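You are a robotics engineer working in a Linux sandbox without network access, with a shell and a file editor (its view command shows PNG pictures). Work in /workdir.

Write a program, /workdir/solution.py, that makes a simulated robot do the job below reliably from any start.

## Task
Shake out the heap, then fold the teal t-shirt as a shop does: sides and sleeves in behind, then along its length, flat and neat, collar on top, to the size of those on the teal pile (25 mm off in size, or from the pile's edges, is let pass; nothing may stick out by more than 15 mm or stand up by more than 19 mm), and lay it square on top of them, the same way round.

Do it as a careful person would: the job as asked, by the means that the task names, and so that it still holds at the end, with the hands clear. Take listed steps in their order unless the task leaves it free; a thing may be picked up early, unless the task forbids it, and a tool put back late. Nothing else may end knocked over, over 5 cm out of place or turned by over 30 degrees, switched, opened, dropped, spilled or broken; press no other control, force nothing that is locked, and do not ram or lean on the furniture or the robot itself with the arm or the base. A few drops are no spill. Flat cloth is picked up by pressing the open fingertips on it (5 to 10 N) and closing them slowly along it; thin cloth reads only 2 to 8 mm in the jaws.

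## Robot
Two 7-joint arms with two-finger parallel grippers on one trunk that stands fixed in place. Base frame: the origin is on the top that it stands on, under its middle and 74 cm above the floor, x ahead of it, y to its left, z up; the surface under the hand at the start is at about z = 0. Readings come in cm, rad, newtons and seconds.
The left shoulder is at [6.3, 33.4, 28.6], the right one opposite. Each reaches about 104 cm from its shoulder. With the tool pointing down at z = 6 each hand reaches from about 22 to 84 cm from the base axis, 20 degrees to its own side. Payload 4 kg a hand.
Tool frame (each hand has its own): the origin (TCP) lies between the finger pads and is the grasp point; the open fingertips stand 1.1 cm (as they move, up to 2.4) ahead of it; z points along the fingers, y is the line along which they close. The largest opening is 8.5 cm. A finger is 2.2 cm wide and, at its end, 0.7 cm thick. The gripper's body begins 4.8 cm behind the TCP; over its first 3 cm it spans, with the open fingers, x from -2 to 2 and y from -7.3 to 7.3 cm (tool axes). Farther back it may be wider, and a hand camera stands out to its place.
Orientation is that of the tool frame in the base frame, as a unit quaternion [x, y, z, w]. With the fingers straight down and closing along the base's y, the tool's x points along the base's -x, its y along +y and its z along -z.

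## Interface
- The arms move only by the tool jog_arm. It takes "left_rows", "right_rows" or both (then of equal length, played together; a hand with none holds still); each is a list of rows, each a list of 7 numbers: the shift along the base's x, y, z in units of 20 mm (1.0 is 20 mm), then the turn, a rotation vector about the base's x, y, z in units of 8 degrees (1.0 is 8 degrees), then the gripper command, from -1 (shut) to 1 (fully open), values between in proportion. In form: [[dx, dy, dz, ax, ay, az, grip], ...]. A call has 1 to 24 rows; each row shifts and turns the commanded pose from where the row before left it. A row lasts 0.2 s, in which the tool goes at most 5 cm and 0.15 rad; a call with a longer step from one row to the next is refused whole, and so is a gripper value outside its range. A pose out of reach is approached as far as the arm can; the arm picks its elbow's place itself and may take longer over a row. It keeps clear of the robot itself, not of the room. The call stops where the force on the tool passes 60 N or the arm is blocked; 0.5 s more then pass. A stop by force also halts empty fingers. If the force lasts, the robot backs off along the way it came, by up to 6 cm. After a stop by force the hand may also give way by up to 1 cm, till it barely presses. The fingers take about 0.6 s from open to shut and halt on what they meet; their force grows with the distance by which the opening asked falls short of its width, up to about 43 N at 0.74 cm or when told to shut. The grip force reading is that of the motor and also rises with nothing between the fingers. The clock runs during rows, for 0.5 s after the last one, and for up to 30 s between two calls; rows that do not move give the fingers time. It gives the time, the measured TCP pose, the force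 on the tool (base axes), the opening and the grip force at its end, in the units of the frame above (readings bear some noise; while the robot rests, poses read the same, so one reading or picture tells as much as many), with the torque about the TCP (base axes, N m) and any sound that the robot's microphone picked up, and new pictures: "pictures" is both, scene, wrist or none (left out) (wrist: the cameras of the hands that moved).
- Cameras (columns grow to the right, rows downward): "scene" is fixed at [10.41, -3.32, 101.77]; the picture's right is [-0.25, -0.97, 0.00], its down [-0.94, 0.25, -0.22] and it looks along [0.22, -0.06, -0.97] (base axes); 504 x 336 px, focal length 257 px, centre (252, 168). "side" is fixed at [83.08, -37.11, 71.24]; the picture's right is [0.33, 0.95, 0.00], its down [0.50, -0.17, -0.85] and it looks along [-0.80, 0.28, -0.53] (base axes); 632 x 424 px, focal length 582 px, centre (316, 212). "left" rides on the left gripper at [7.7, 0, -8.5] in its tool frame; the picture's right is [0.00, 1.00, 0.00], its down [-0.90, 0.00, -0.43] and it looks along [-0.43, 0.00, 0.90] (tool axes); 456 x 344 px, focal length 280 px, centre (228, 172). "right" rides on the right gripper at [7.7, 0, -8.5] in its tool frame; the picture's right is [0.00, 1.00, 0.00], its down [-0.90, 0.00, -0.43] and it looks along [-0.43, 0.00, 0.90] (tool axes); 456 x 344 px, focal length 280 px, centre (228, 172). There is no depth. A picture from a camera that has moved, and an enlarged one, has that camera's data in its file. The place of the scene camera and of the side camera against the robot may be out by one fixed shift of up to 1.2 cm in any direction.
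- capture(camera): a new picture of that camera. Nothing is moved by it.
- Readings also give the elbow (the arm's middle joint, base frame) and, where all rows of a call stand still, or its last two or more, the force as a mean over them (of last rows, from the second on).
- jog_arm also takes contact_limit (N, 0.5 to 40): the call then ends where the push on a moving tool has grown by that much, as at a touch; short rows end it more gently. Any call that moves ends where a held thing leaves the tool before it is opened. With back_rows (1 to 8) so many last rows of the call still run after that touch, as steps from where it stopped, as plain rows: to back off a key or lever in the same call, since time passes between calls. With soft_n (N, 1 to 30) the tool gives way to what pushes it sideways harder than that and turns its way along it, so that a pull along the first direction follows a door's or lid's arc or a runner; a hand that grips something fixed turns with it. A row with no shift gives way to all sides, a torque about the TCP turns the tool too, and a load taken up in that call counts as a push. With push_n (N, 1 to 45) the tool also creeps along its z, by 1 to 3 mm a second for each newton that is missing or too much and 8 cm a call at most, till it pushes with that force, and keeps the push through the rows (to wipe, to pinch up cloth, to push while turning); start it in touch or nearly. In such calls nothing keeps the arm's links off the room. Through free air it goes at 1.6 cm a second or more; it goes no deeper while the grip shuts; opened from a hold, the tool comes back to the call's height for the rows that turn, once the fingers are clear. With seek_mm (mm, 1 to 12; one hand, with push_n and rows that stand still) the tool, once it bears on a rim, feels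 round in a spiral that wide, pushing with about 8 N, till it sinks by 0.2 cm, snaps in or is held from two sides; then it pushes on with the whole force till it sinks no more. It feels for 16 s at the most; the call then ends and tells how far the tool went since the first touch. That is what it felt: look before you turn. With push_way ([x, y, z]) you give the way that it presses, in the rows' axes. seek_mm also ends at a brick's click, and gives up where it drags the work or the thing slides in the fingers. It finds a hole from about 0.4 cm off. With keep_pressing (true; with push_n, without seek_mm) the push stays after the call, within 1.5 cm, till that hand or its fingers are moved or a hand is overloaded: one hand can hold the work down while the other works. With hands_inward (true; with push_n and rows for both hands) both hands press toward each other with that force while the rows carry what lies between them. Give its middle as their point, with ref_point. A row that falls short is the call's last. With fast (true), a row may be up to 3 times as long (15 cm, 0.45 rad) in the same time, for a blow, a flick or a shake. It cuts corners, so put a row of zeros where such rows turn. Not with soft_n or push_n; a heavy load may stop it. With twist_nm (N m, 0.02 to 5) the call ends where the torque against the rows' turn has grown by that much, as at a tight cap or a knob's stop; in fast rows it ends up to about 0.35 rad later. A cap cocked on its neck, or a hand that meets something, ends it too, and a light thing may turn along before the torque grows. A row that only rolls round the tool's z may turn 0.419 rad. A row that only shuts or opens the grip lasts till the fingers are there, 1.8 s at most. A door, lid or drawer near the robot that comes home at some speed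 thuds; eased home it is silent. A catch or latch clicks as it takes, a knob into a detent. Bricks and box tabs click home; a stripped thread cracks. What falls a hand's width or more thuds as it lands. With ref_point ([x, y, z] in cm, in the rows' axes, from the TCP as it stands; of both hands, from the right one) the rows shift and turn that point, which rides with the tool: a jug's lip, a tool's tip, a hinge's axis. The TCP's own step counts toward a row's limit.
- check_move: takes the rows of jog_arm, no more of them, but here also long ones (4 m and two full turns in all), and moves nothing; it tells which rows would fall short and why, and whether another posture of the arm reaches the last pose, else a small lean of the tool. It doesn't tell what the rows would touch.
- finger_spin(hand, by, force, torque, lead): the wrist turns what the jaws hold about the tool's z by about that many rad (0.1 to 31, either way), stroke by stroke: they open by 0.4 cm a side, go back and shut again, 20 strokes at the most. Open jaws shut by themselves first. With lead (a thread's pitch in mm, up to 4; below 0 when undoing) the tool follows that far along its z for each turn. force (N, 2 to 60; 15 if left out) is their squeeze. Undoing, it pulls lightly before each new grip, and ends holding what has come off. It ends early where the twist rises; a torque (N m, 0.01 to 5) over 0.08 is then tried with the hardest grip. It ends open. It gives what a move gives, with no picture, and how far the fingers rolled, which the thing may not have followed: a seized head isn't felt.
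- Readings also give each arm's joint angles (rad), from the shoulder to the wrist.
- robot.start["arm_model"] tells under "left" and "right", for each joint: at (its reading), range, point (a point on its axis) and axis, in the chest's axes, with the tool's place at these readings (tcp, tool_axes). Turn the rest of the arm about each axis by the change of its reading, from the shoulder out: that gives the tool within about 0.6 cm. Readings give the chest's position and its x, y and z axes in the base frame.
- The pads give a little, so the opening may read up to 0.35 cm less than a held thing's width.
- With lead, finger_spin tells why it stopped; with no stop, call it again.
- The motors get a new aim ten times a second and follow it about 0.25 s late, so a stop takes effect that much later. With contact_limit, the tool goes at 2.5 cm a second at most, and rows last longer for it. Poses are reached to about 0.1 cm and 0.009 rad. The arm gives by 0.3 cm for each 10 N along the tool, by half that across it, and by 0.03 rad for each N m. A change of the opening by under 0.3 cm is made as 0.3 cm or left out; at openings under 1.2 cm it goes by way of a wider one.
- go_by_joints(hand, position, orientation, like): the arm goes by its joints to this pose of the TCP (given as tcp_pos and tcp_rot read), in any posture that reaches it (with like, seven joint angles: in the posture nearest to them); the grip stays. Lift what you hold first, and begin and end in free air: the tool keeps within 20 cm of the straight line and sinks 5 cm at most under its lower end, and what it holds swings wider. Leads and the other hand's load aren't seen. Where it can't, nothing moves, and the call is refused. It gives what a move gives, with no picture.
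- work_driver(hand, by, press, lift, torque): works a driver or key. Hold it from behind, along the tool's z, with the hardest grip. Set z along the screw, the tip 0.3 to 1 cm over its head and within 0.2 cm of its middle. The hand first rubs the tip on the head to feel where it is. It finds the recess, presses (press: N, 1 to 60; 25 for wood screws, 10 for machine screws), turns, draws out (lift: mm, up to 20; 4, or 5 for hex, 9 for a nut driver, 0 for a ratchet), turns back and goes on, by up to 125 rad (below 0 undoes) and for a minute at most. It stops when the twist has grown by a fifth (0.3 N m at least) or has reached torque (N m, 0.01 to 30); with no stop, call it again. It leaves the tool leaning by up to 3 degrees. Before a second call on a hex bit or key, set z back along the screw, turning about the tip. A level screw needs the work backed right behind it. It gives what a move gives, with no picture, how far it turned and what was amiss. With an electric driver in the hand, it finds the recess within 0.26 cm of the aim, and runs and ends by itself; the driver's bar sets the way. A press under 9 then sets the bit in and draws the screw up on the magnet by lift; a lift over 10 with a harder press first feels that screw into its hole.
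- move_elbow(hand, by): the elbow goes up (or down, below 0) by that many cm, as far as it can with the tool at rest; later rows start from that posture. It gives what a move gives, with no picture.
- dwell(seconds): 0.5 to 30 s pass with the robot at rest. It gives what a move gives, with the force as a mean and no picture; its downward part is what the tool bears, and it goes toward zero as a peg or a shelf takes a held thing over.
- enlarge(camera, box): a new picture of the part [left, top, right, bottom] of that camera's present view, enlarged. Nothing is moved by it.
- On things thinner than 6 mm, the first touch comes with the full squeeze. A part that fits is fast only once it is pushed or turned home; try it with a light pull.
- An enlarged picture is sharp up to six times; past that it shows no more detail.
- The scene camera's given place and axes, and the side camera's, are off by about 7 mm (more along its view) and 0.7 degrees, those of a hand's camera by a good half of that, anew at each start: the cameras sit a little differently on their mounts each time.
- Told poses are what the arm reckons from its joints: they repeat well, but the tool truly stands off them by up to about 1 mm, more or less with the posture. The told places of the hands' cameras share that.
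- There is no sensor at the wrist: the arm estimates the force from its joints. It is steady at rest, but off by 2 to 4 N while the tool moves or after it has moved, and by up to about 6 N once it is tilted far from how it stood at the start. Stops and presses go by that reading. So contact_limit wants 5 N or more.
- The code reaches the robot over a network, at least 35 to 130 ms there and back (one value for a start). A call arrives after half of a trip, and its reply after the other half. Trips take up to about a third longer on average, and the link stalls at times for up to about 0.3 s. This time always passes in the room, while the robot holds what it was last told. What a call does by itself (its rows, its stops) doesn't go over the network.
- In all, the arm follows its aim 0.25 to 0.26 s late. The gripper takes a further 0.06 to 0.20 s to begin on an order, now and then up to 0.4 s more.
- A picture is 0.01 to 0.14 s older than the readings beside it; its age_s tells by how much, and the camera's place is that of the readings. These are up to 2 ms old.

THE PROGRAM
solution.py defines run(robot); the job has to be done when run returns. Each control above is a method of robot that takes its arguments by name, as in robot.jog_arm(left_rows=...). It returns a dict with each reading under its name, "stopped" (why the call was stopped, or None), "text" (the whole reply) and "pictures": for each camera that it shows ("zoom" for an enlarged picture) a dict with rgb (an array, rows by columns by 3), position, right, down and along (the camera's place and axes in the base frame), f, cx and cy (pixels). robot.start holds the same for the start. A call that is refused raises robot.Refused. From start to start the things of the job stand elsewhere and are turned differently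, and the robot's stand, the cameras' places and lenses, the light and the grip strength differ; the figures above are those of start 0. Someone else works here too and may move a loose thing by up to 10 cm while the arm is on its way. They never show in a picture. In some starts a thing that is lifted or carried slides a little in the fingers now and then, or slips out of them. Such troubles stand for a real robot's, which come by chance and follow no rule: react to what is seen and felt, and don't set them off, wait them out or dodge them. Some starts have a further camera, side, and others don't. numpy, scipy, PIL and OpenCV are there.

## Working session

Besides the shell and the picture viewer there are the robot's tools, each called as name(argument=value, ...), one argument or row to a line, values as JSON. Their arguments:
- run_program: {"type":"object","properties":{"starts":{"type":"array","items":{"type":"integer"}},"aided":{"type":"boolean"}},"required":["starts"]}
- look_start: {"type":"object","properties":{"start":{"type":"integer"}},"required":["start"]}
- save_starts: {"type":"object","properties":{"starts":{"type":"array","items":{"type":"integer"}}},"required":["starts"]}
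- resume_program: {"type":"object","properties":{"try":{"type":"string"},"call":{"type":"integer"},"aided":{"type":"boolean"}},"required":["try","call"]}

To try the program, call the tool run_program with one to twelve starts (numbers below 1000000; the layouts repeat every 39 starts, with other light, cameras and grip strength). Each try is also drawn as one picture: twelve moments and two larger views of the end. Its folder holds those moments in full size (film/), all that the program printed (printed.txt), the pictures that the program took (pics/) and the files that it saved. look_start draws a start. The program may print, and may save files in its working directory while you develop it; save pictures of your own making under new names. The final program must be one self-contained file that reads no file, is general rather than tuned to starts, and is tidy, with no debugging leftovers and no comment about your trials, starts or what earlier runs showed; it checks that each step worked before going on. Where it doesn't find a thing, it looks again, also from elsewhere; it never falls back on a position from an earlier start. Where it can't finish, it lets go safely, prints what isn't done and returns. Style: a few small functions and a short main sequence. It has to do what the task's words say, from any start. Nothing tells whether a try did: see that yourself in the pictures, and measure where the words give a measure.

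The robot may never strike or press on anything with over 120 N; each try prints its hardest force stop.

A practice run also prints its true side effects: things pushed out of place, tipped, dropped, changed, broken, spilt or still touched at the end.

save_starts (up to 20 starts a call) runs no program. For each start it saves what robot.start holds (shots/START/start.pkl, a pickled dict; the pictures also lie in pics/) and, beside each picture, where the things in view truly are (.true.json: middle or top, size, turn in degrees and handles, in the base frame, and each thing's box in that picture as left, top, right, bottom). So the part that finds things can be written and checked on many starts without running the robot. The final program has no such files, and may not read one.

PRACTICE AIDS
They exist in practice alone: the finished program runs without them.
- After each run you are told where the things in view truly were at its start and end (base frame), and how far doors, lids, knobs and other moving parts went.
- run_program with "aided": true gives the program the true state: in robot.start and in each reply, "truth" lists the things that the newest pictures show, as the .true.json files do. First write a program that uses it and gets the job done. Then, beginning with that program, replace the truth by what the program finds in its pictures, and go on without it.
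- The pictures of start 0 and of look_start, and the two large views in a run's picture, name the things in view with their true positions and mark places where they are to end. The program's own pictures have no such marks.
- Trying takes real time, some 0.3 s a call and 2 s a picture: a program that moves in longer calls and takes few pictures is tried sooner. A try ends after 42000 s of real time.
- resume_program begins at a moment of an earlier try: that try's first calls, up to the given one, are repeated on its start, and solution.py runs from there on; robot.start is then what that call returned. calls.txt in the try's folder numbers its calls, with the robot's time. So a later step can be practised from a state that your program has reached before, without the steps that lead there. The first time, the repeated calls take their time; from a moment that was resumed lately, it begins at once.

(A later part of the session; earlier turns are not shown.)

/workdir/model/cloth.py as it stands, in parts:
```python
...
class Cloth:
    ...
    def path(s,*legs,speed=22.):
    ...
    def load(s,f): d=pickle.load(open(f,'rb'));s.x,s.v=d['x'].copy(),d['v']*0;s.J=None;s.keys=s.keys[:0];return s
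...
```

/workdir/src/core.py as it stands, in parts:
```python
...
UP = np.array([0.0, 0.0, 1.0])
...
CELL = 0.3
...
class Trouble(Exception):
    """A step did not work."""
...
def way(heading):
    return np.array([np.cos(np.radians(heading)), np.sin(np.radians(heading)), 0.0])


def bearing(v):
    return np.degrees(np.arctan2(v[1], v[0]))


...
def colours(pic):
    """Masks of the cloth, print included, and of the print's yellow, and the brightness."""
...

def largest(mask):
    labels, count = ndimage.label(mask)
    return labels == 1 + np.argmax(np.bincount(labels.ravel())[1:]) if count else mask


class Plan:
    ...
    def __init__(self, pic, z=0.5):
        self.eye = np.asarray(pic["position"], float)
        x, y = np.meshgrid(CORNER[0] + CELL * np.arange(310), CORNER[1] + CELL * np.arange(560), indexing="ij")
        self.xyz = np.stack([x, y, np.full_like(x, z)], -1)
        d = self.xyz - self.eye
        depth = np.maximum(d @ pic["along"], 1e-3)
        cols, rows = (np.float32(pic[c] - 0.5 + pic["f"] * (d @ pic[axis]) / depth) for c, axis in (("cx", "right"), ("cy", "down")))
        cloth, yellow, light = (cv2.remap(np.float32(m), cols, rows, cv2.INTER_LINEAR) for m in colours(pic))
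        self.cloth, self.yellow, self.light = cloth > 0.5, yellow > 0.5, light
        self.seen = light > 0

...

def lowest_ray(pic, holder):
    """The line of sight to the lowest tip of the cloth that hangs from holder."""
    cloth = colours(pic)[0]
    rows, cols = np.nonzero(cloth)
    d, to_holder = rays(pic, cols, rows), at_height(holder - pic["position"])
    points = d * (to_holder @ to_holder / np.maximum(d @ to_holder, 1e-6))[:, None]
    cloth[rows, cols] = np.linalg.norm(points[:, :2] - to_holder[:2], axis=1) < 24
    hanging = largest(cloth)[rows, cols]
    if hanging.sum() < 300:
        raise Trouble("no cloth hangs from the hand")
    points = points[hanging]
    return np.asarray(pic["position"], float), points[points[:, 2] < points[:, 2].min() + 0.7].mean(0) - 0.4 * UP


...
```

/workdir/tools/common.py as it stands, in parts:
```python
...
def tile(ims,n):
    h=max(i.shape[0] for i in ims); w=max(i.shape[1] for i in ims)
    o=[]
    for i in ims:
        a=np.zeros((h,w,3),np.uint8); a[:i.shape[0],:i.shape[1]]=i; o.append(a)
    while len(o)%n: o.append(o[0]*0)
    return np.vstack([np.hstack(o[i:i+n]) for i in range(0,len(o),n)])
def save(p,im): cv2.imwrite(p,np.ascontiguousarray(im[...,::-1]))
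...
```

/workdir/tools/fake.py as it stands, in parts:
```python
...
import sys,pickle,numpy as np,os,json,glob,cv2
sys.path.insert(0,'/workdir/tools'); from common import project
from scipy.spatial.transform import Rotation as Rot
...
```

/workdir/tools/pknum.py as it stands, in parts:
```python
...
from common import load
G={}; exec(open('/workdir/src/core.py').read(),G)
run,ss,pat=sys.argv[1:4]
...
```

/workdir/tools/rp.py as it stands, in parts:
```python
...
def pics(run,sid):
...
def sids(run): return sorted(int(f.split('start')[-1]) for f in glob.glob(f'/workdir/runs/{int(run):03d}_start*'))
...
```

View /workdir/view/a.png

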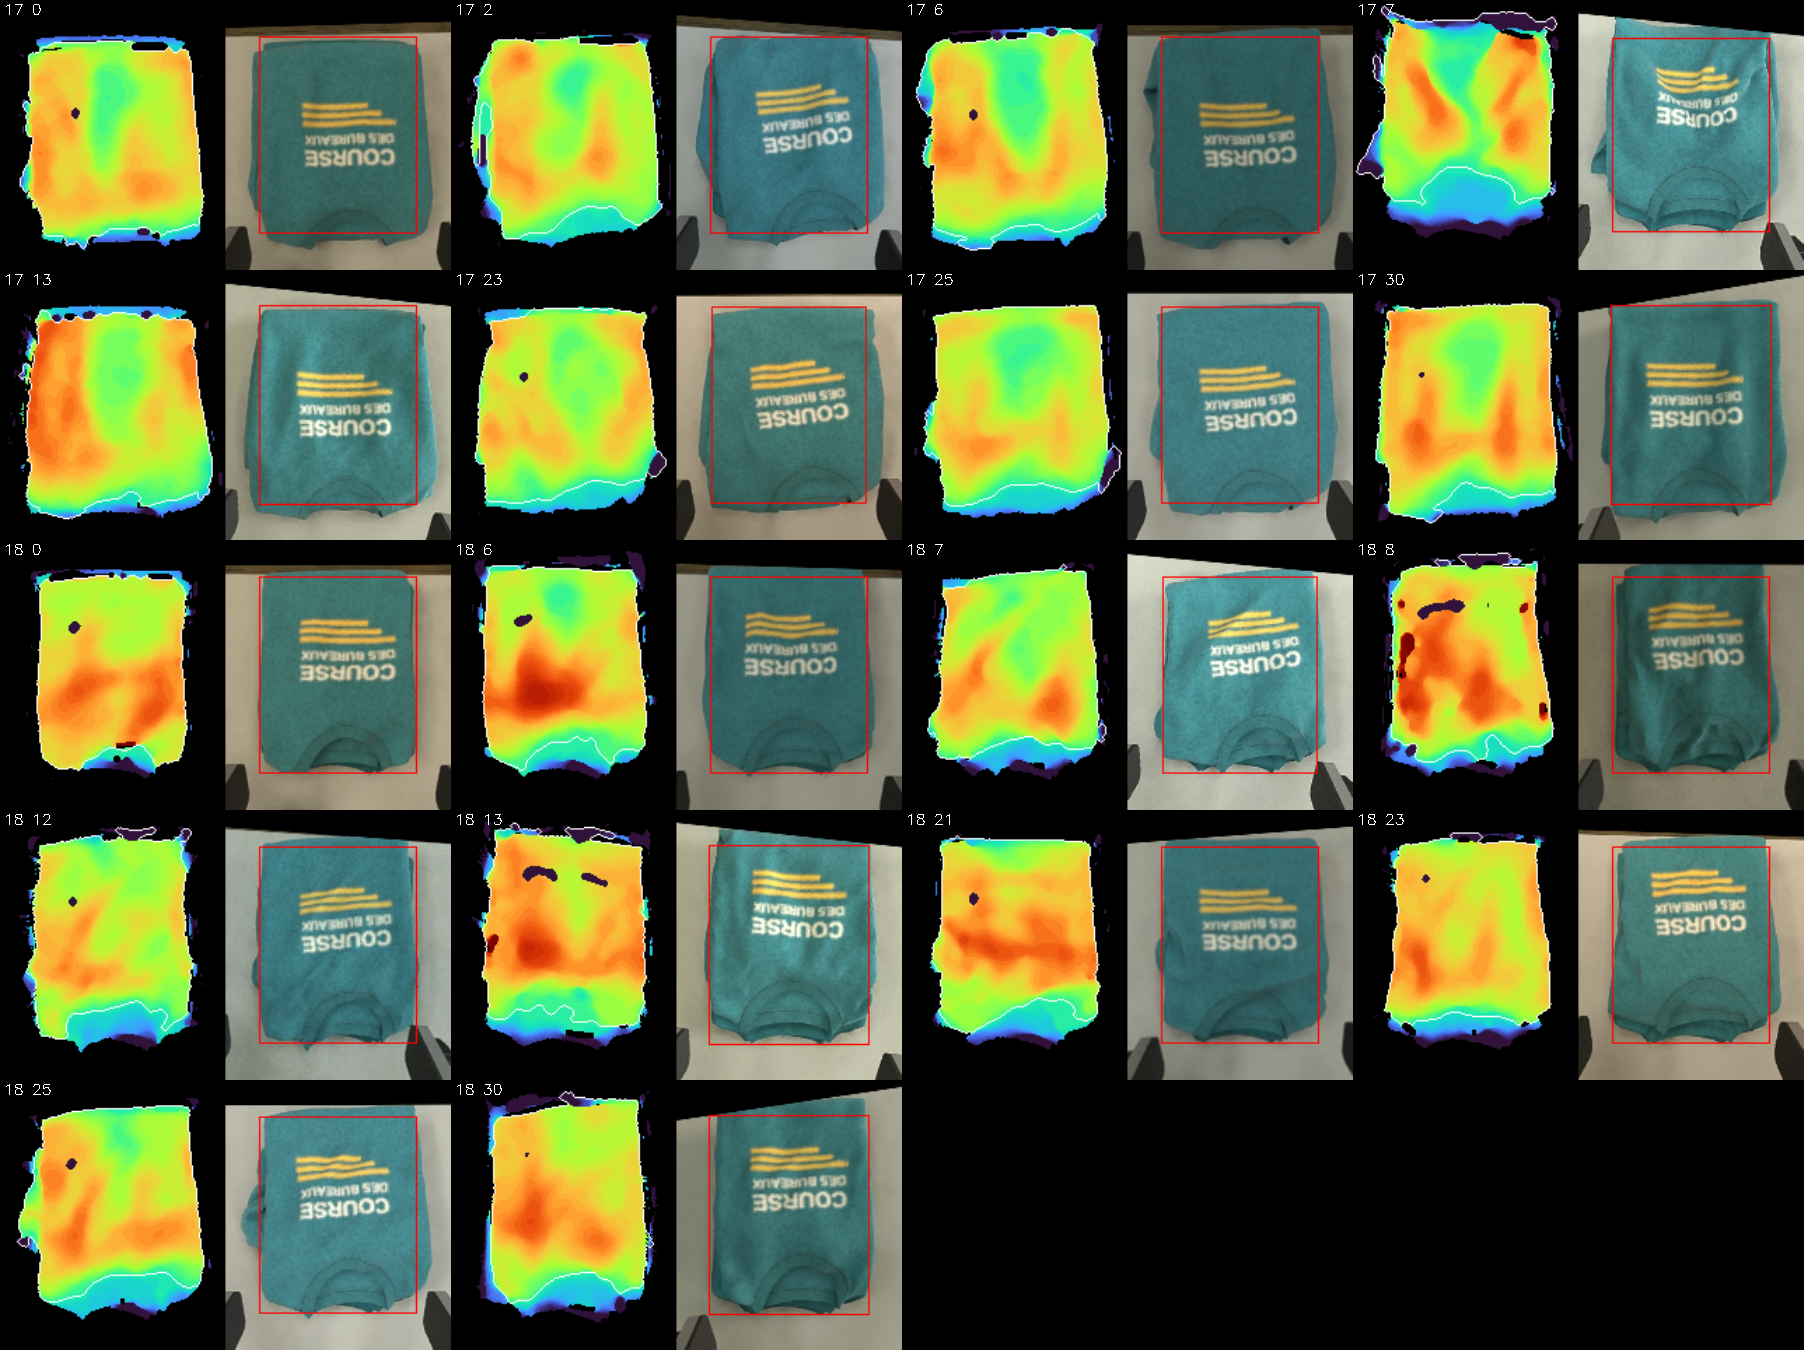

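```bash
cd /workdir && python - <<'E'
import re,glob,numpy as np
for r in (16,17,18):
    for f in sorted(glob.glob(f'runs/0{r}_start*/log.txt')):
        t=open(f).read()
        c=re.search(r'## caught length=(\S+)',t); m=re.search(r'## diagonal neck=(\[.*?\]) heading=(\S+) score=(\S+)',t)
        if not m: continue
        last=re.findall(r'\| (\[.*?\]) F',t[:m.start()])[-2]
        h=np.radians(float(m.group(2))); u=np.array([np.cos(h),np.sin(h)]); far=np.array([u[1],-u[0]])
        hem=np.array(eval(m.group(1)))[:2]+65.3*u+22.7*far
        print(f[5:17],c and c.group(1),m.group(2),m.group(3),(hem-np.array(eval(last))[:2]).round(1), [x for x in re.findall(r'## collar .* score=(\S+)',t)])
E
python - <<'E'
import json,glob
for sid in range(39):
    T={}
    for f in glob.glob(f'/workdir/shots/{sid}/pics/*.true.json'):
        for t in json.load(open(f))['things']:
            if t['name']=='teal t-shirt': T['s']=t
            elif t['name'].startswith('folded') and t['centre'][2]>2: T['p']=t
    print(sid,[round(x) for x in T['p']['centre'][:2]] if 'p' in T else None, [round(x) for x in T['s']['centre'][:2]] if 's' in T else None,end=' | ')
E
```

```text
016_start0/l 71.09 136.66 0.66 [-20.2   3.8] ['0.91', '0.92', '0.91', '0.88', '0.84']
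016_start12/ 75.3 133.77 0.79 [-11.5   4.5] ['0.87', '0.83', '0.88', '0.87', '0.8']
016_start13/ 75.42 135.24 0.73 [-13.1   4.4] ['0.88', '0.84', '0.89', '0.89', '0.88']
016_start19/ 75.47 134.09 0.75 [-13.5   6. ] ['0.83', '0.77', '0.87', '0.83', '0.72']
016_start2/l 75.42 135.7 0.83 [-14.2   5. ] ['0.82', '0.88', '0.93', '0.87', '0.81']
016_start21/ 75.16 130.73 0.77 [-10.2   7.5] ['0.82', '0.84', '0.88', '0.91', '0.64']
016_start23/ 76.4 143.67 0.83 [-15.1   2.2] ['0.83', '0.82', '0.86', '0.84', '0.76']
016_start25/ 75.53 134.53 0.76 [-12.2   4.4] ['0.85', '0.84', '0.83', '0.82', '0.84']
016_start30/ 74.83 134.29 0.82 [-11.9   4.8] ['0.91', '0.85', '0.83', '0.84', '0.83']
016_start6/l 75.97 134.12 0.76 [-12.6   6.2] ['0.87', '0.78', '0.92', '0.9', '0.86']
016_start7/l 75.15 133.27 0.78 [-12.9   4.9] ['0.83', '0.84', '0.86', '0.85', '0.83']
016_start8/l 66.45 134.15 0.73 [-11.1   7.8] ['0.84', '0.84', '0.86', '0.85', '0.85']
017_start0/l 70.86 135.62 0.75 [-19.6   6.2] ['0.83', '0.84', '0.88', '0.87', '0.85']
017_start12/ 74.71 135.73 0.81 [-13.9   3.7] ['0.8', '0.78', '0.86', '0.8', '0.29']
017_start13/ 75.5 133.4 0.77 [-12.5   5.4] ['0.84', '0.84', '0.84', '0.84', '0.76']
017_start19/ 75.71 135.0 0.79 [-14.2   5.3] ['0.87', '0.84', '0.85', '0.85']
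017_start2/l 75.66 133.89 0.81 [-13.    5.9] ['0.9', '0.87', '0.9', '0.88', '0.61']
017_start21/ 75.49 133.56 0.78 [-11.9   7.4] ['0.83', '0.86', '0.88', '0.85', '0.76']
017_start23/ 76.25 144.24 0.72 [-16.    2.8] ['0.9', '0.84', '0.81', '0.82', '0.61']
017_start25/ 75.65 136.44 0.76 [-13.4   3.9] ['0.84', '0.81', '0.85', '0.85', '0.83']
017_start30/ 75.22 137.09 0.76 [-13.3   2.8] ['0.85', '0.85', '0.91', '0.88', '0.92']
017_start6/l 76.2 133.19 0.75 [-11.8   5.9] ['0.84', '0.86', '0.92', '0.91', '0.84']
017_start7/l 75.51 135.26 0.75 [-14.    4.6] ['0.86', '0.87', '0.84', '0.85', '0.59']
017_start8/l 62.97 129.13 0.67 [-8.9 13.8] ['0.8', '0.85', '0.89', '0.86', '0.43']
018_start0/l 71.85 133.9 0.69 [-19.1   6.5] ['0.88', '0.79', '0.89', '0.82', '0.83']
018_start12/ 75.11 135.62 0.78 [-13.6   4.2] ['0.87', '0.92', '0.92', '0.89', '0.9']
018_start13/ 73.43 132.91 0.78 [-12.5   6.1] ['0.83', '0.89', '0.86', '0.83', '0.84']
018_start19/ 75.4 133.6 0.77 [-13.4   6.1] ['0.85']
018_start2/l 75.55 134.19 0.82 [-13.1   5.3] ['0.85', '0.86', '0.89']
018_start21/ 75.41 134.15 0.77 [-12.2   7. ] ['0.85', '0.85', '0.88', '0.87', '0.83']
018_start23/ 75.28 134.73 0.73 [-13.7   4.9] ['0.83', '0.87', '0.84', '0.87', '0.85']
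018_start25/ 75.69 136.28 0.79 [-12.9   4. ] ['0.87', '0.86', '0.86', '0.86', '0.88']
018_start30/ 74.89 136.05 0.79 [-12.6   4.2] ['0.82', '0.85', '0.9', '0.88', '0.9']
018_start6/l 75.84 134.3 0.82 [-12.8   6.1] ['0.83', '0.86', '0.9', '0.88', '0.86']
018_start7/l 75.3 133.88 0.78 [-13.3   4.3] ['0.84', '0.83', '0.88', '0.83', '0.79']
018_start8/l 62.17 131.96 0.73 [-14.5  16.6] ['0.82', '0.8', '0.88', '0.84', '0.84']
0 [37, 24] [18, -12] | 1 [50, 30] [26, -4] | 2 [46, 40] [21, 6] | 3 [49, 40] [27, 5] | 4 [46, 30] [29, -6] | 5 [48, 40] [36, 4] | 6 [52, 40] [25, 5] | 7 [44, 30] [21, -4] | 8 None [58, -12] | 9 [45, 25] [25, -10] | 10 [42, 20] [24, -16] | 11 [51, 22] [58, -27] | 12 [40, 30] [26, -6] | 13 [50, 22] [53, -29] | 14 [49, 23] [53, -29] | 15 [47, 34] [26, 0] | 16 [52, 30] [32, -6] | 17 [49, 29] [30, -5] | 18 [49, 20] [28, -16] | 19 [41, 40] [17, 4] | 20 [46, 25] [22, -11] | 21 [39, 20] [22, -16] | 22 [40, 20] [23, -16] | 23 [50, 20] [35, -16] | 24 [45, 24] [27, -12] | 25 None [48, -14] | 26 [51, 39] [26, 5] | 27 [41, 20] [19, -16] | 28 [47, 24] [24, -10] | 29 [45, 25] [29, -11] | 30 [48, 30] [28, -6] | 31 [41, 25] [17, -10] | 32 [47, 30] [22, -6] | 33 [40, 29] [20, -5] | 34 [49, 20] [30, -15] | 35 [47, 24] [28, -11] | 36 [52, 20] [29, -16] | 37 [42, 30] [22, -6] | 38 [49, 19] [32, -16] | 
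```

```bash
cd /workdir && python - <<'E'
import re
s=open('src/core.py').read()
s=s.replace('''def largest(mask):''','''def lookup(pic, image, xyz):
    """What an image that is laid over the picture shows at these points."""
    d = xyz - pic["position"]
    depth = np.maximum(d @ pic["along"], 1e-3)
    cols, rows = (np.float32(pic[c] - 0.5 + pic["f"] * (d @ pic[axis]) / depth) for c, axis in (("cx", "right"), ("cy", "down")))
    return cv2.remap(np.float32(image), cols, rows, cv2.INTER_LINEAR)


def largest(mask):''')
old=s[s.index('        d = self.xyz - self.eye\n'):s.index('        self.cloth, self.yellow, self.light')]
s=s.replace(old,'        cloth, yellow, light = (lookup(pic, image, self.xyz) for image in colours(pic))\n')
s=s.replace('''def lowest_ray(pic, holder):''','''class Relief:
    """Heights round the pile on a grid of its own axes, found by matching the cloth's grain in two pictures."""

    def __init__(self, pics, pile):
        self.u, self.v = np.meshgrid(np.arange(-24, 24, CELL), np.arange(-20, 20, CELL), indexing="ij")
        self.xyz = pile.middle + self.u[..., None] * way(pile.heading) + self.v[..., None] * way(pile.heading + 90)
        grains, levels = [self.grain(pic) for pic in pics], np.arange(0, 12, 0.1)
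        match = [np.prod([lookup(pic, grain, self.xyz + z * UP) for pic, grain in zip(pics, grains)], 0) for z in levels]
        match = ndimage.gaussian_filter(np.array(match), (2, 3, 3))
        rough = ndimage.median_filter(levels[match.argmax(0)], 15)
        self.z = ndimage.median_filter(levels[np.argmax(match - 0.03 * (levels[:, None, None] - rough) ** 2, 0)], 5)
        seen = [[lookup(pic, mask, self.xyz + self.z[..., None] * UP) > 0.5 for mask in colours(pic)[:2]] for pic in pics]
        self.cloth, self.yellow = np.all(seen, 0)

    @staticmethod
    def grain(pic):
        g = np.log(np.asarray(pic["rgb"], np.float32).sum(2) + 10)
        g = cv2.GaussianBlur(g, (0, 0), 0.7) - cv2.GaussianBlur(g, (0, 0), 2.5)
        return g / (np.sqrt(cv2.GaussianBlur(g * g, (0, 0), 3)) + 1e-4)

    def print_pose(self):
        """The middle (u, v) of the print's stripes and their turn."""
        if self.yellow.sum() * CELL ** 2 < 20:
            raise Trouble("the print is not on top")
        places = np.array([self.u[self.yellow], self.v[self.yellow]])
        spread = np.cov(places)
        return np.r_[places.mean(1), bearing([spread[1, 1] - spread[0, 0], -2 * spread[0, 1]]) / 2]

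    def shirt_on(self, pile):
        """Mask of what lies on the pile or reaches out over its edges."""
        beyond = (abs(self.u) > pile.length / 2 + 0.8) | (abs(self.v) > pile.width / 2 + 0.8)
        raised = self.cloth & (self.z - pile.level > np.where(beyond, -1.5, 0.7))
        return largest(ndimage.binary_opening(ndimage.binary_fill_holes(raised), iterations=3))


def lowest_ray(pic, holder):''')
open('src/core.py','w').write(s)
E
cat > /tmp/proto.py <<'E'
import sys,re,time; sys.path.insert(0,'/workdir/tools')
from common import *; import rp
exec(open('/workdir/src/core.py').read())
ims=[]
for run in (17,18):
  for sid in rp.sids(run):
    P={t:(f,tr) for t,f,tr in rp.pics(run,sid)}
    tag='pat' if 'pat1_left' in P else 'end'
    if tag+'1_left' not in P: continue
    log=open(f'/workdir/runs/{run:03d}_start{sid}/log.txt').read()
    m=re.search(r'## pile pile=\{middle=(\[.*?\]) heading=(\S+) length=(\S+) width=(\S+) top=(\S+)',log)
    pile=SimpleNamespace(middle=np.array(eval(m.group(1))),heading=float(m.group(2)),length=float(m.group(3)),width=float(m.group(4)),top=float(m.group(5)),level=3.85)
    cams=[load(P[tag+f'{i}_left'][0]) for i in (0,1)]; t0=time.time()
    r=Relief(cams,pile); shirt=r.shirt_on(pile); U,W,Z=r.u,r.v,r.z
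    rows=(U[:,0]>-11)&(U[:,0]<14); cols=abs(W[0])<10
    L=np.where(shirt,W,-99)[rows].max(1); R=np.where(shirt,W,99)[rows].min(1); F=np.where(shirt,U,-99)[:,cols].max(0)
    bump=lambda e:(e-np.polyval(np.polyfit(np.arange(len(e)),e,1),np.arange(len(e)))).max()
    zz=Z[ndimage.binary_erosion(shirt,iterations=2)]
    print(run,sid,tag,'shift',(r.print_pose()-[8.4,.8,-3.2]).round(1),f'L {L.min():.1f}..{L.max():.1f} b{bump(L):.1f} R {R.min():.1f}..{R.max():.1f} b{bump(-R):.1f} F {F.min():.1f}..{F.max():.1f} z',np.percentile(zz,[50,99.5,100]).round(1),P[tag+'0_left'][1]['top'],round(time.time()-t0,1))
    a=cv2.applyColorMap(np.uint8(np.clip((Z-2)/7,0,1)*255),cv2.COLORMAP_TURBO)[...,::-1].copy(); a[~r.cloth]=0; a[shirt^ndimage.binary_erosion(shirt)]=255
    im=cv2.resize(a[::-1,::-1],None,fx=1.7,fy=1.7); cv2.putText(im,f'{run} {sid}',(3,14),0,.5,(255,255,255),1); ims.append(im)
save('/workdir/view/a.png',tile(ims,6))
E
python /tmp/proto.py
```

```text
17 0 pat shift [-5.2 -1.6 -0.1] L 14.5..16.6 b0.9 R -16.1..-13.7 b0.2 F 15.9..16.8 z [6.2 7.3 7.5] 7.0 0.3
17 2 pat shift [-2.2 -2.2  8.3] L 12.7..16.6 b1.8 R -16.7..-14.9 b0.6 F 15.9..17.4 z [5.8 7.1 7.3] 7.7 0.2
17 6 pat shift [-5.  -0.9  2.5] L 14.2..17.5 b1.3 R -16.4..-14.0 b0.4 F 16.5..18.9 z [6.  7.3 7.4] 7.3 0.2
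17 7 end shift [ 1.2 -1.2 -2.1] L 13.6..17.5 b2.3 R -15.8..-14.0 b0.5 F 18.9..20.4 z [6.1 7.8 7.9] 9.7 0.2
17 13 end shift [-5.1 -0.8 -0. ] L 13.3..15.7 b0.9 R -17.6..-14.3 b0.6 F 15.3..16.5 z [6.1 7.6 8. ] 7.3 0.2
17 23 pat shift [-3.3 -1.2  6.3] L 12.4..16.0 b0.7 R -17.0..-14.0 b0.6 F 15.6..17.1 z [5.9 6.8 6.9] 7.3 0.2
17 25 pat shift [-3.9 -1.   4.3] L 13.0..16.3 b1.2 R -17.3..-14.9 b0.6 F 16.5..17.7 z [5.9 7.  7.1] 7.2 0.2
17 30 end shift [-3.3 -0.3  1.6] L 13.3..16.0 b0.6 R -16.4..-14.9 b0.5 F 17.1..18.0 z [6.3 7.5 7.5] 7.4 0.2
18 0 pat shift [-1.2 -1.6  0.7] L 12.7..13.6 b0.4 R -13.4..-12.2 b0.9 F 16.8..18.0 z [6.4 7.7 7.8] 7.5 0.2
18 6 pat shift [ 0.1 -0.1  0.3] L 13.6..14.8 b0.8 R -14.9..-12.8 b0.6 F 18.6..19.2 z [6.1 8.4 8.5] 8.3 0.2
18 7 pat shift [ 0.3 -2.2  7.8] L 12.1..15.4 b1.1 R -15.8..-13.4 b0.6 F 15.6..18.9 z [5.9 7.5 7.6] 8.0 0.2
18 8 pat shift [ 1.5 -0.6  3.9] L 12.7..13.3 b0.4 R -15.8..-12.2 b0.5 F 18.9..19.8 z [6.5 8.1 8.8] 8.3 0.2
18 12 pat shift [-0.7 -1.3  6.1] L 13.0..15.1 b1.1 R -14.3..-12.5 b0.8 F 18.3..19.5 z [5.9 7.1 7.3] 7.6 0.2
18 13 pat shift [ 1.7 -1.6 -3.8] L 12.7..14.5 b0.6 R -14.9..-13.7 b0.7 F 18.0..20.7 z [6.6 8.2 8.3] 7.9 0.2
18 21 pat shift [-1.1 -1.1  0.9] L 12.7..14.8 b1.4 R -15.2..-13.4 b0.4 F 18.3..19.2 z [6.5 7.8 7.8] 8.2 0.2
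18 23 pat shift [ 2.2 -1.1  3.4] L 12.1..14.2 b0.8 R -15.2..-12.8 b0.7 F 18.0..18.9 z [6.3 7.8 7.9] 8.2 0.2
18 25 pat shift [-0.2 -0.5  4.9] L 12.4..16.9 b2.5 R -16.4..-13.7 b0.3 F 17.7..19.5 z [6.2 7.5 7.5] 7.7 0.2
18 30 pat shift [ 1.2 -1.5  3.3] L 12.1..13.0 b0.6 R -15.8..-13.4 b1.2 F 17.4..21.0 z [6.3 7.7 7.8] 7.9 0.2
```

View /workdir/view/a.png

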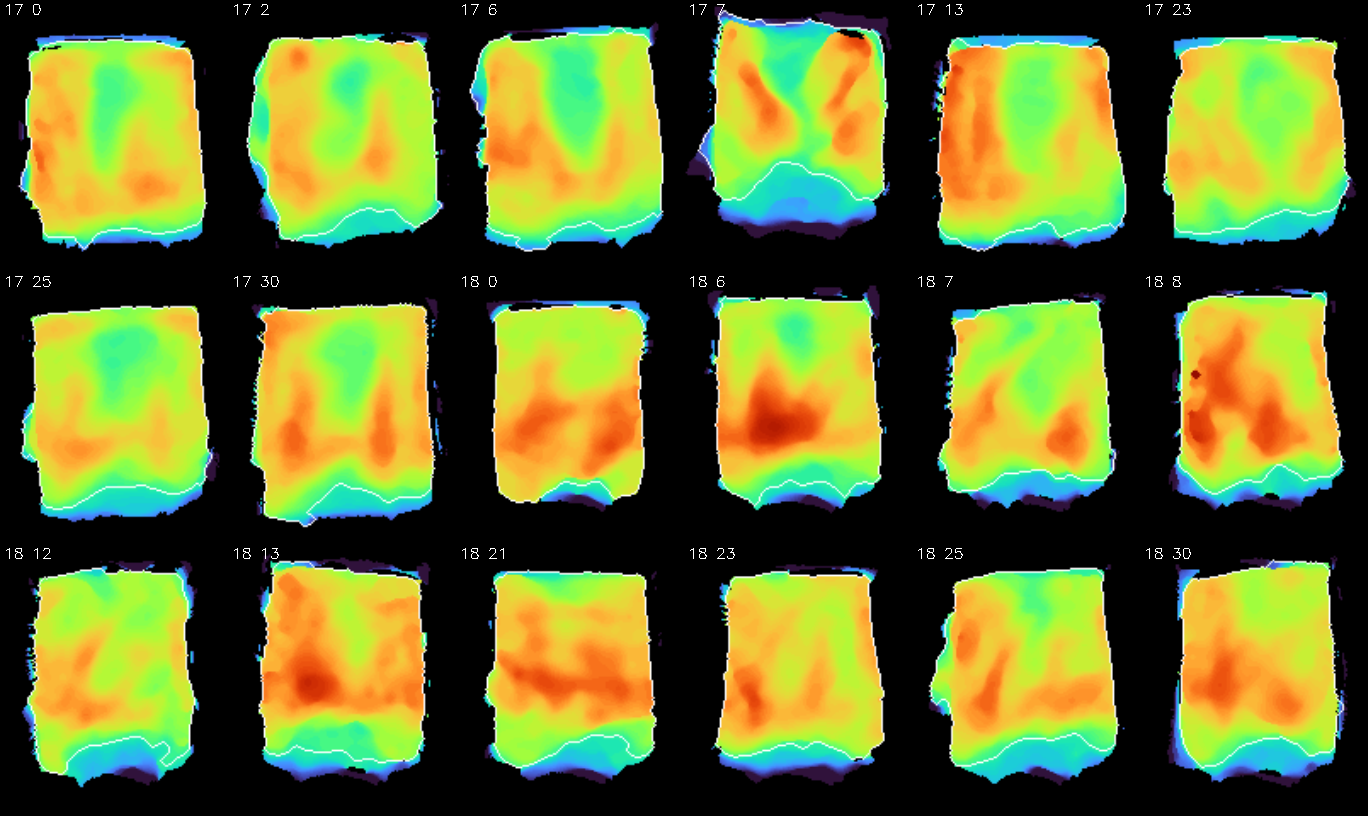

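```bash
cd /workdir; ls; ls src tools old; wc -l src/*; cat tools/build.sh; cat src/core.py
```

```text
model
old
pics
runs
shots
solution.py
src
start0
tools
view
old:
src12
src15
src16
src17
src18
src8

src:
arms.py
base.py
core.py
dev.py
e1.py
e2.py
e3.py
e4.py
ident.py
main.py
plan.py
plan_kin.py
st.py

tools:
build.sh
common.py
endnum.py
fake.py
faketruth.py
foldaim.py
grips.py
hang.py
hm.py
k0.py
lg.py
nth.py
pics.py
pk.py
pknum.py
rp.py
sheet.py
sheet2.py
stereo.py
t1.py
t2.py
  137 src/arms.py
  128 src/base.py
  299 src/core.py
   62 src/dev.py
   11 src/e1.py
   20 src/e2.py
   64 src/e3.py
  204 src/e4.py
    4 src/ident.py
  315 src/main.py
   13 src/plan.py
   24 src/plan_kin.py
    1 src/st.py
 1282 total
cd /workdir; cat src/core.py src/arms.py src/main.py src/dev.py src/ident.py src/plan.py > solution.py
"""Shake out a heaped t-shirt, fold it like those on the pile and lay it on top of them.

Lengths are in cm and headings in degrees from the base's x. Places on the shirt are (u, v): u runs
from the collar's points to the hem and v from the middle to the side.
"""
from itertools import product
from types import SimpleNamespace

import cv2
import numpy as np
from scipy import ndimage, optimize
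from scipy.spatial import distance
from scipy.spatial.transform import Rotation

HANDS = ("left", "right")
SIDE = {"left": 1, "right": -1}
UP = np.array([0.0, 0.0, 1.0])
PITCH, ROLL = (1, 0, 0), (0, 1, 0)
CELL = 0.3
CORNER = np.array([0.0, -90.0])

LENGTH, HALF_HEM = 67.5, 22.7
COLLAR = [(2.0, -9.7), (0.0, -7.7), (1.7, -4.5), (2.2, 0.0), (1.7, 4.5), (0.0, 7.7), (2.0, 9.7)]
SLEEVE = [(28.2, -25.5), (29.8, -29.6), (18.5, -35.2), (16.5, -34.8), (6.8, -20.8), (4.5, -15.5)]


class Trouble(Exception):
    """A step did not work."""


# ---------------------------------------------------------------- geometry

def unit(v):
    return np.asarray(v, float) / (np.linalg.norm(v) + 1e-12)


def way(heading):
    return np.array([np.cos(np.radians(heading)), np.sin(np.radians(heading)), 0.0])


def bearing(v):
    return np.degrees(np.arctan2(v[1], v[0]))


def at_height(p, z=0.0):
    return np.array([p[0], p[1], z], float)


def tool(fingers, camera):
    """Tool orientation from the way the fingers point and the side that the camera is on."""
    z = unit(fingers)
    y = unit(np.cross(z, camera))
    return Rotation.from_matrix(np.column_stack([np.cross(y, z), y, z]))


def posture(hand, p, rot):
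    """Joint angles that reach a pose with the elbow on top."""
    side, axes, upper, fore = SIDE[hand], rot.as_matrix(), 42.08, 31.44
    wrist = np.asarray(p, float) - 30.95 * axes[:, 2] - [6.0, 33.0 * side, 28.57]
    d, swing = np.linalg.norm(wrist), np.arctan2(wrist[1], wrist[0])
    q4 = np.arccos(np.clip((d * d - upper ** 2 - fore ** 2) / (2 * upper * fore), -1, 1))
    q2 = np.arccos(wrist[2] / d) - np.arctan2(fore * np.sin(q4), upper + fore * np.cos(q4))
    m = Rotation.from_euler("ZY", [swing, q2 + q4]).as_matrix().T @ axes * [-1, -1, 1]
    q5, q6, q7 = np.arctan2(m[1, 2], m[0, 2]), np.arccos(np.clip(m[2, 2], -1, 1)), np.arctan2(m[2, 1], -m[2, 0])
    if abs(q5) > 2.2:
        q5, q6, q7 = q5 - np.pi * np.sign(q5), -q6, q7 - np.pi * np.sign(q7)
    return np.array([-side * swing, q2, 0.0, q4, side * q5, q6, side * q7])


def aim(hand, p, rot, about=None):
    """The orientation nearest to rot that the arm can hold at p, tilted about the given tool axis if that will do.

    rot may be the camera's heading, for fingers that point down.
    """
    rot = rot if isinstance(rot, Rotation) else tool(-UP, way(rot))
    outward = np.cross(unit([p[0] - 6.0, p[1] - 33.0 * SIDE[hand], 0.0]), UP)
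    tilts = [(rot.apply(about), t) for t in sorted(range(-84, 85, 3), key=abs) if about]
    tilts += [(outward, t) for t in sorted(range(-60, 125, 3), key=abs)]
    best = (-np.inf, None)
    for axis, tilt in tilts:
        tilted = Rotation.from_rotvec(axis * np.radians(tilt)) * rot
        q = posture(hand, p, tilted)
        room = min(2.44 - q[3], q[3] - 0.52, 1.92 - abs(q[5]), q[1] + 0.8)
        if room >= 0:
            return tilted
        best = max(best, (room, tilted), key=lambda b: b[0])
    return best[1]


def pitched(heading, camera, pitch):
    """Fingers down and then turned toward heading by pitch."""
    return Rotation.from_rotvec(-np.radians(pitch) * way(heading + 90)) * tool(-UP, way(camera))


def links(hand, p, rot):
    """Points along the middle of the arm, from its shoulder to its gripper and toward its camera."""
    shoulder, (swing, lean) = np.array([6.0, 33.0 * SIDE[hand], 28.57]), posture(hand, p, rot)[:2]
    elbow = shoulder + 42.08 * (np.sin(lean) * way(-SIDE[hand] * np.degrees(swing)) + np.cos(lean) * UP)
    joints = [shoulder, elbow, p - rot.apply([0, 0, 30.95]), p - rot.apply([0, 0, 8]), p + rot.apply([4, 0, -9])]
    return np.concatenate([np.linspace(a, b, 10) for a, b in zip(joints, joints[1:])])


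def by_tips(targets, about=PITCH, apart=14.5):
    """Poses that put each hand's shut fingertips at its (place, orientation), leaning sideways if that keeps the arms apart."""
    def pose(hand, roll):
        p, rot = targets[hand]
        rot = rot if isinstance(rot, Rotation) else tool(-UP, way(rot))
        rot = aim(hand, p + 2.4 * UP, rot * Rotation.from_euler("y", roll, degrees=True), about)
        return p - rot.apply([0, 0, 2.4]), rot

    poses = {hand: pose(hand, 0) for hand in targets}
    if len(poses) < 2 or distance.cdist(*[links(hand, *poses[hand]) for hand in HANDS]).min() > apart:
        return poses
    choices = [[(roll, pose(hand, roll)) for roll in range(-24, 25, 6)] for hand in HANDS]
    choices = [[(roll, pose, links(hand, *pose)) for roll, pose in c] for hand, c in zip(HANDS, choices)]
    best = max(product(*choices), key=lambda c: min(apart, distance.cdist(c[0][2], c[1][2]).min()) - (c[0][0] ** 2 + c[1][0] ** 2) / 400)
    return {hand: c[1] for hand, c in zip(HANDS, best)}


def view_pose(eye, target, top=(1.0, 0.0, 0.0)):
    """Tool pose that puts a hand camera at eye, looking at target."""
    along = unit(np.subtract(target, eye))
    rot = tool(along, top) * Rotation.from_euler("y", 25.5, degrees=True)
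    return np.asarray(eye, float) - rot.apply([7.7, 0.0, -8.5]), rot


def meeting_point(lines):
    """The point nearest to lines given as (point, direction)."""
    across = [np.eye(3) - np.outer(unit(d), unit(d)) for _, d in lines]
    return np.linalg.solve(sum(across), sum(a @ p for a, (p, _) in zip(across, lines)))


# ---------------------------------------------------------------- seeing

def colours(pic):
    """Masks of the cloth, print included, and of the print's yellow, and the brightness."""
    r, g, b = cv2.split(cv2.GaussianBlur(np.asarray(pic["rgb"], np.float32), (0, 0), 0.9) + 1.5)
    teal = (r < 0.70 * g) & (b > 0.72 * g) & (b < 1.5 * g)
    teal = ndimage.binary_opening(teal)
    cloth = ndimage.binary_fill_holes(teal)
    return cloth, cloth & (r > 1.25 * b) & (g > 1.15 * b), g


def rays(pic, cols, rows):
    a, b = (np.asarray(cols) + 0.5 - pic["cx"]) / pic["f"], (np.asarray(rows) + 0.5 - pic["cy"]) / pic["f"]
    return np.multiply.outer(a, pic["right"]) + np.multiply.outer(b, pic["down"]) + pic["along"]


def lookup(pic, image, xyz):
    """What an image that is laid over the picture shows at these points."""
    d = xyz - pic["position"]
    depth = np.maximum(d @ pic["along"], 1e-3)
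    cols, rows = (np.float32(pic[c] - 0.5 + pic["f"] * (d @ pic[axis]) / depth) for c, axis in (("cx", "right"), ("cy", "down")))
    return cv2.remap(np.float32(image), cols, rows, cv2.INTER_LINEAR)


def largest(mask):
    labels, count = ndimage.label(mask)
    return labels == 1 + np.argmax(np.bincount(labels.ravel())[1:]) if count else mask


class Plan:
    """A picture redrawn as seen from straight above, true for what lies at height z."""

    def __init__(self, pic, z=0.5):
        self.eye = np.asarray(pic["position"], float)
        x, y = np.meshgrid(CORNER[0] + CELL * np.arange(310), CORNER[1] + CELL * np.arange(560), indexing="ij")
        self.xyz = np.stack([x, y, np.full_like(x, z)], -1)
        cloth, yellow, light = (lookup(pic, image, self.xyz) for image in colours(pic))
        self.cloth, self.yellow, self.light = cloth > 0.5, yellow > 0.5, light
        self.seen = light > 0

    def keep(self, mask):
        """Take only the largest piece of cloth within mask for the shirt."""
        self.seen &= mask | ~self.cloth
        self.cloth = largest(self.cloth & mask)
        self.yellow &= self.cloth
        if self.cloth.sum() * CELL ** 2 < 150:
            raise Trouble("the shirt is not in sight")
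        return self

    def keep_pile(self):
        """Take only the piece of cloth that is most like a rectangle with the print on it."""
        labels, _ = ndimage.label(self.cloth)
        printed = np.nonzero(np.bincount(labels[self.yellow], minlength=1) * CELL ** 2 > 25)[0]
        fill = {k: (labels == k).sum() / np.prod(cv2.minAreaRect(np.argwhere(labels == k))[1]) for k in printed}
        if max(fill.values(), default=0) < 0.88:
            raise Trouble("the pile is not in sight")
        return self.keep(labels == max(fill, key=fill.get))

    def inside(self, box, margin):
        d = self.xyz - box.middle
        return ((abs(d @ way(box.heading)) < box.length / 2 + margin)
                & (abs(d @ way(box.heading + 90)) < box.width / 2 + margin))

    def sample(self, image, points):
        cells = (np.asarray(points)[..., :2] - CORNER) / CELL
        return ndimage.map_coordinates(image, np.moveaxis(cells, -1, 0), order=1, output=float)

    def rim(self):
        return self.xyz[self.cloth & ~ndimage.binary_erosion(self.cloth)]

    def edge(self, start, direction):
        """Where the cloth ends on the way from a point on it."""
        line = start + np.outer(np.arange(0, 90, 0.1), direction)
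        return line[np.argmax(self.sample(np.float32(self.cloth), line) < 0.5)]

    def fit(self, outline, headings, near=None):
        """Where a part of the shirt's outline lies best, near a place if one is given: origin, heading of u and how well, up to 1."""
        outline = np.asarray(outline, float)
        run = np.r_[0, np.cumsum(np.linalg.norm(np.diff(outline, axis=0), axis=1))]
        points = np.column_stack([np.interp(np.linspace(0, run[-1], int(run[-1] / 0.7)), run, c) for c in outline.T])
        inward = np.gradient(points, axis=0) @ [[0, -1], [1, 0]] / 0.7
        depth = CELL * (ndimage.distance_transform_edt(self.cloth) - ndimage.distance_transform_edt(~self.cloth))
        depth = ndimage.gaussian_filter(depth, 1)

        def score(origins, heading):
            axes = np.array([way(heading), way(heading + 90)])[:, :2]
            on, within = (self.sample(depth, origins[..., None, :2] + (points + s * inward) @ axes) for s in (0, 1))
            return (np.clip(2 * (within - on), 0, 1) / (1 + (on / 0.7) ** 2)).mean(-1)

        rim, found = self.rim(), []
        for heading in headings:
            origins = np.concatenate([rim - p @ [way(heading), way(heading + 90)] for p in points[7::16]])
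            scores = score(origins, heading) * (near is None or np.linalg.norm(origins - near, axis=1) < 9)
            found.append((scores.max(), np.r_[origins[scores.argmax(), :2], heading]))
        first = max(found, key=lambda f: f[0])[1]
        best = optimize.minimize(lambda p: -score(p[:2], p[2]), first, method="Nelder-Mead",
                                 options={"initial_simplex": first + np.vstack([np.zeros(3), np.diag([0.5, 0.5, 2])]), "xatol": 0.05, "fatol": 1e-3})
        return at_height(best.x), best.x[2], -best.fun


class Relief:
    """Heights round the pile on a grid of its own axes, found by matching the cloth's grain in two pictures."""

    def __init__(self, pics, pile):
        self.u, self.v = np.meshgrid(np.arange(-24, 24, CELL), np.arange(-20, 20, CELL), indexing="ij")
        self.xyz = pile.middle + self.u[..., None] * way(pile.heading) + self.v[..., None] * way(pile.heading + 90)
        grains, levels = [self.grain(pic) for pic in pics], np.arange(0, 12, 0.1)
        match = [np.prod([lookup(pic, grain, self.xyz + z * UP) for pic, grain in zip(pics, grains)], 0) for z in levels]
        match = ndimage.gaussian_filter(np.array(match), (2, 3, 3))
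        rough = ndimage.median_filter(levels[match.argmax(0)], 15)
        self.z = ndimage.median_filter(levels[np.argmax(match - 0.03 * (levels[:, None, None] - rough) ** 2, 0)], 5)
        seen = [[lookup(pic, mask, self.xyz + self.z[..., None] * UP) > 0.5 for mask in colours(pic)[:2]] for pic in pics]
        self.cloth, self.yellow = np.all(seen, 0)

    @staticmethod
    def grain(pic):
        g = np.log(np.asarray(pic["rgb"], np.float32).sum(2) + 10)
        g = cv2.GaussianBlur(g, (0, 0), 0.7) - cv2.GaussianBlur(g, (0, 0), 2.5)
        return g / (np.sqrt(cv2.GaussianBlur(g * g, (0, 0), 3)) + 1e-4)

    def print_pose(self):
        """The middle (u, v) of the print's stripes and their turn."""
        if self.yellow.sum() * CELL ** 2 < 20:
            raise Trouble("the print is not on top")
        places = np.array([self.u[self.yellow], self.v[self.yellow]])
        spread = np.cov(places)
        return np.r_[places.mean(1), bearing([spread[1, 1] - spread[0, 0], -2 * spread[0, 1]]) / 2]

    def shirt_on(self, pile):
        """Mask of what lies on the pile or reaches out over its edges."""
        beyond = (abs(self.u) > pile.length / 2 + 0.8) | (abs(self.v) > pile.width / 2 + 0.8)
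        raised = self.cloth & (self.z - pile.level > np.where(beyond, -1.5, 0.7))
        return largest(ndimage.binary_opening(ndimage.binary_fill_holes(raised), iterations=3))


def lowest_ray(pic, holder):
    """The line of sight to the lowest tip of the cloth that hangs from holder."""
    cloth = colours(pic)[0]
    rows, cols = np.nonzero(cloth)
    d, to_holder = rays(pic, cols, rows), at_height(holder - pic["position"])
    points = d * (to_holder @ to_holder / np.maximum(d @ to_holder, 1e-6))[:, None]
    cloth[rows, cols] = np.linalg.norm(points[:, :2] - to_holder[:2], axis=1) < 24
    hanging = largest(cloth)[rows, cols]
    if hanging.sum() < 300:
        raise Trouble("no cloth hangs from the hand")
    points = points[hanging]
    return np.asarray(pic["position"], float), points[points[:, 2] < points[:, 2].min() + 0.7].mean(0) - 0.4 * UP


def box_round(plan):
    """The smallest rectangle round the cloth; its heading points from the collar past the print."""
    middle, size, turn = cv2.minAreaRect(np.float32(plan.xyz[plan.cloth][:, :2]))
    middle, heading = at_height(middle), turn + (90 if size[1] > size[0] else 0)
    if plan.yellow.any() and (plan.xyz[plan.yellow].mean(0) - middle) @ way(heading) < 0:
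        heading += 180
    return SimpleNamespace(middle=middle, heading=bearing(way(heading)), length=max(size), width=min(size))


def table_end(plan, axis, span):
    """Where the bright table top gives way to the floor, going forward (axis 0) or right (axis 1)."""
    across = plan.xyz[..., 1 - axis]
    light = np.where(plan.seen & ~plan.cloth & (across > span[0]) & (across < span[1]), plan.light, np.nan)
    known = np.isfinite(light).sum(1 - axis) > 20
    places = plan.xyz[..., axis].mean(1 - axis)[known]
    profile = np.nanmedian(np.compress(known, light, axis), 1 - axis)
    drop = np.gradient(ndimage.gaussian_filter1d(profile, 2)) * (1 if axis else -1)
    return places[np.argmax(np.where(abs(places) > 45, drop, 0))]
```

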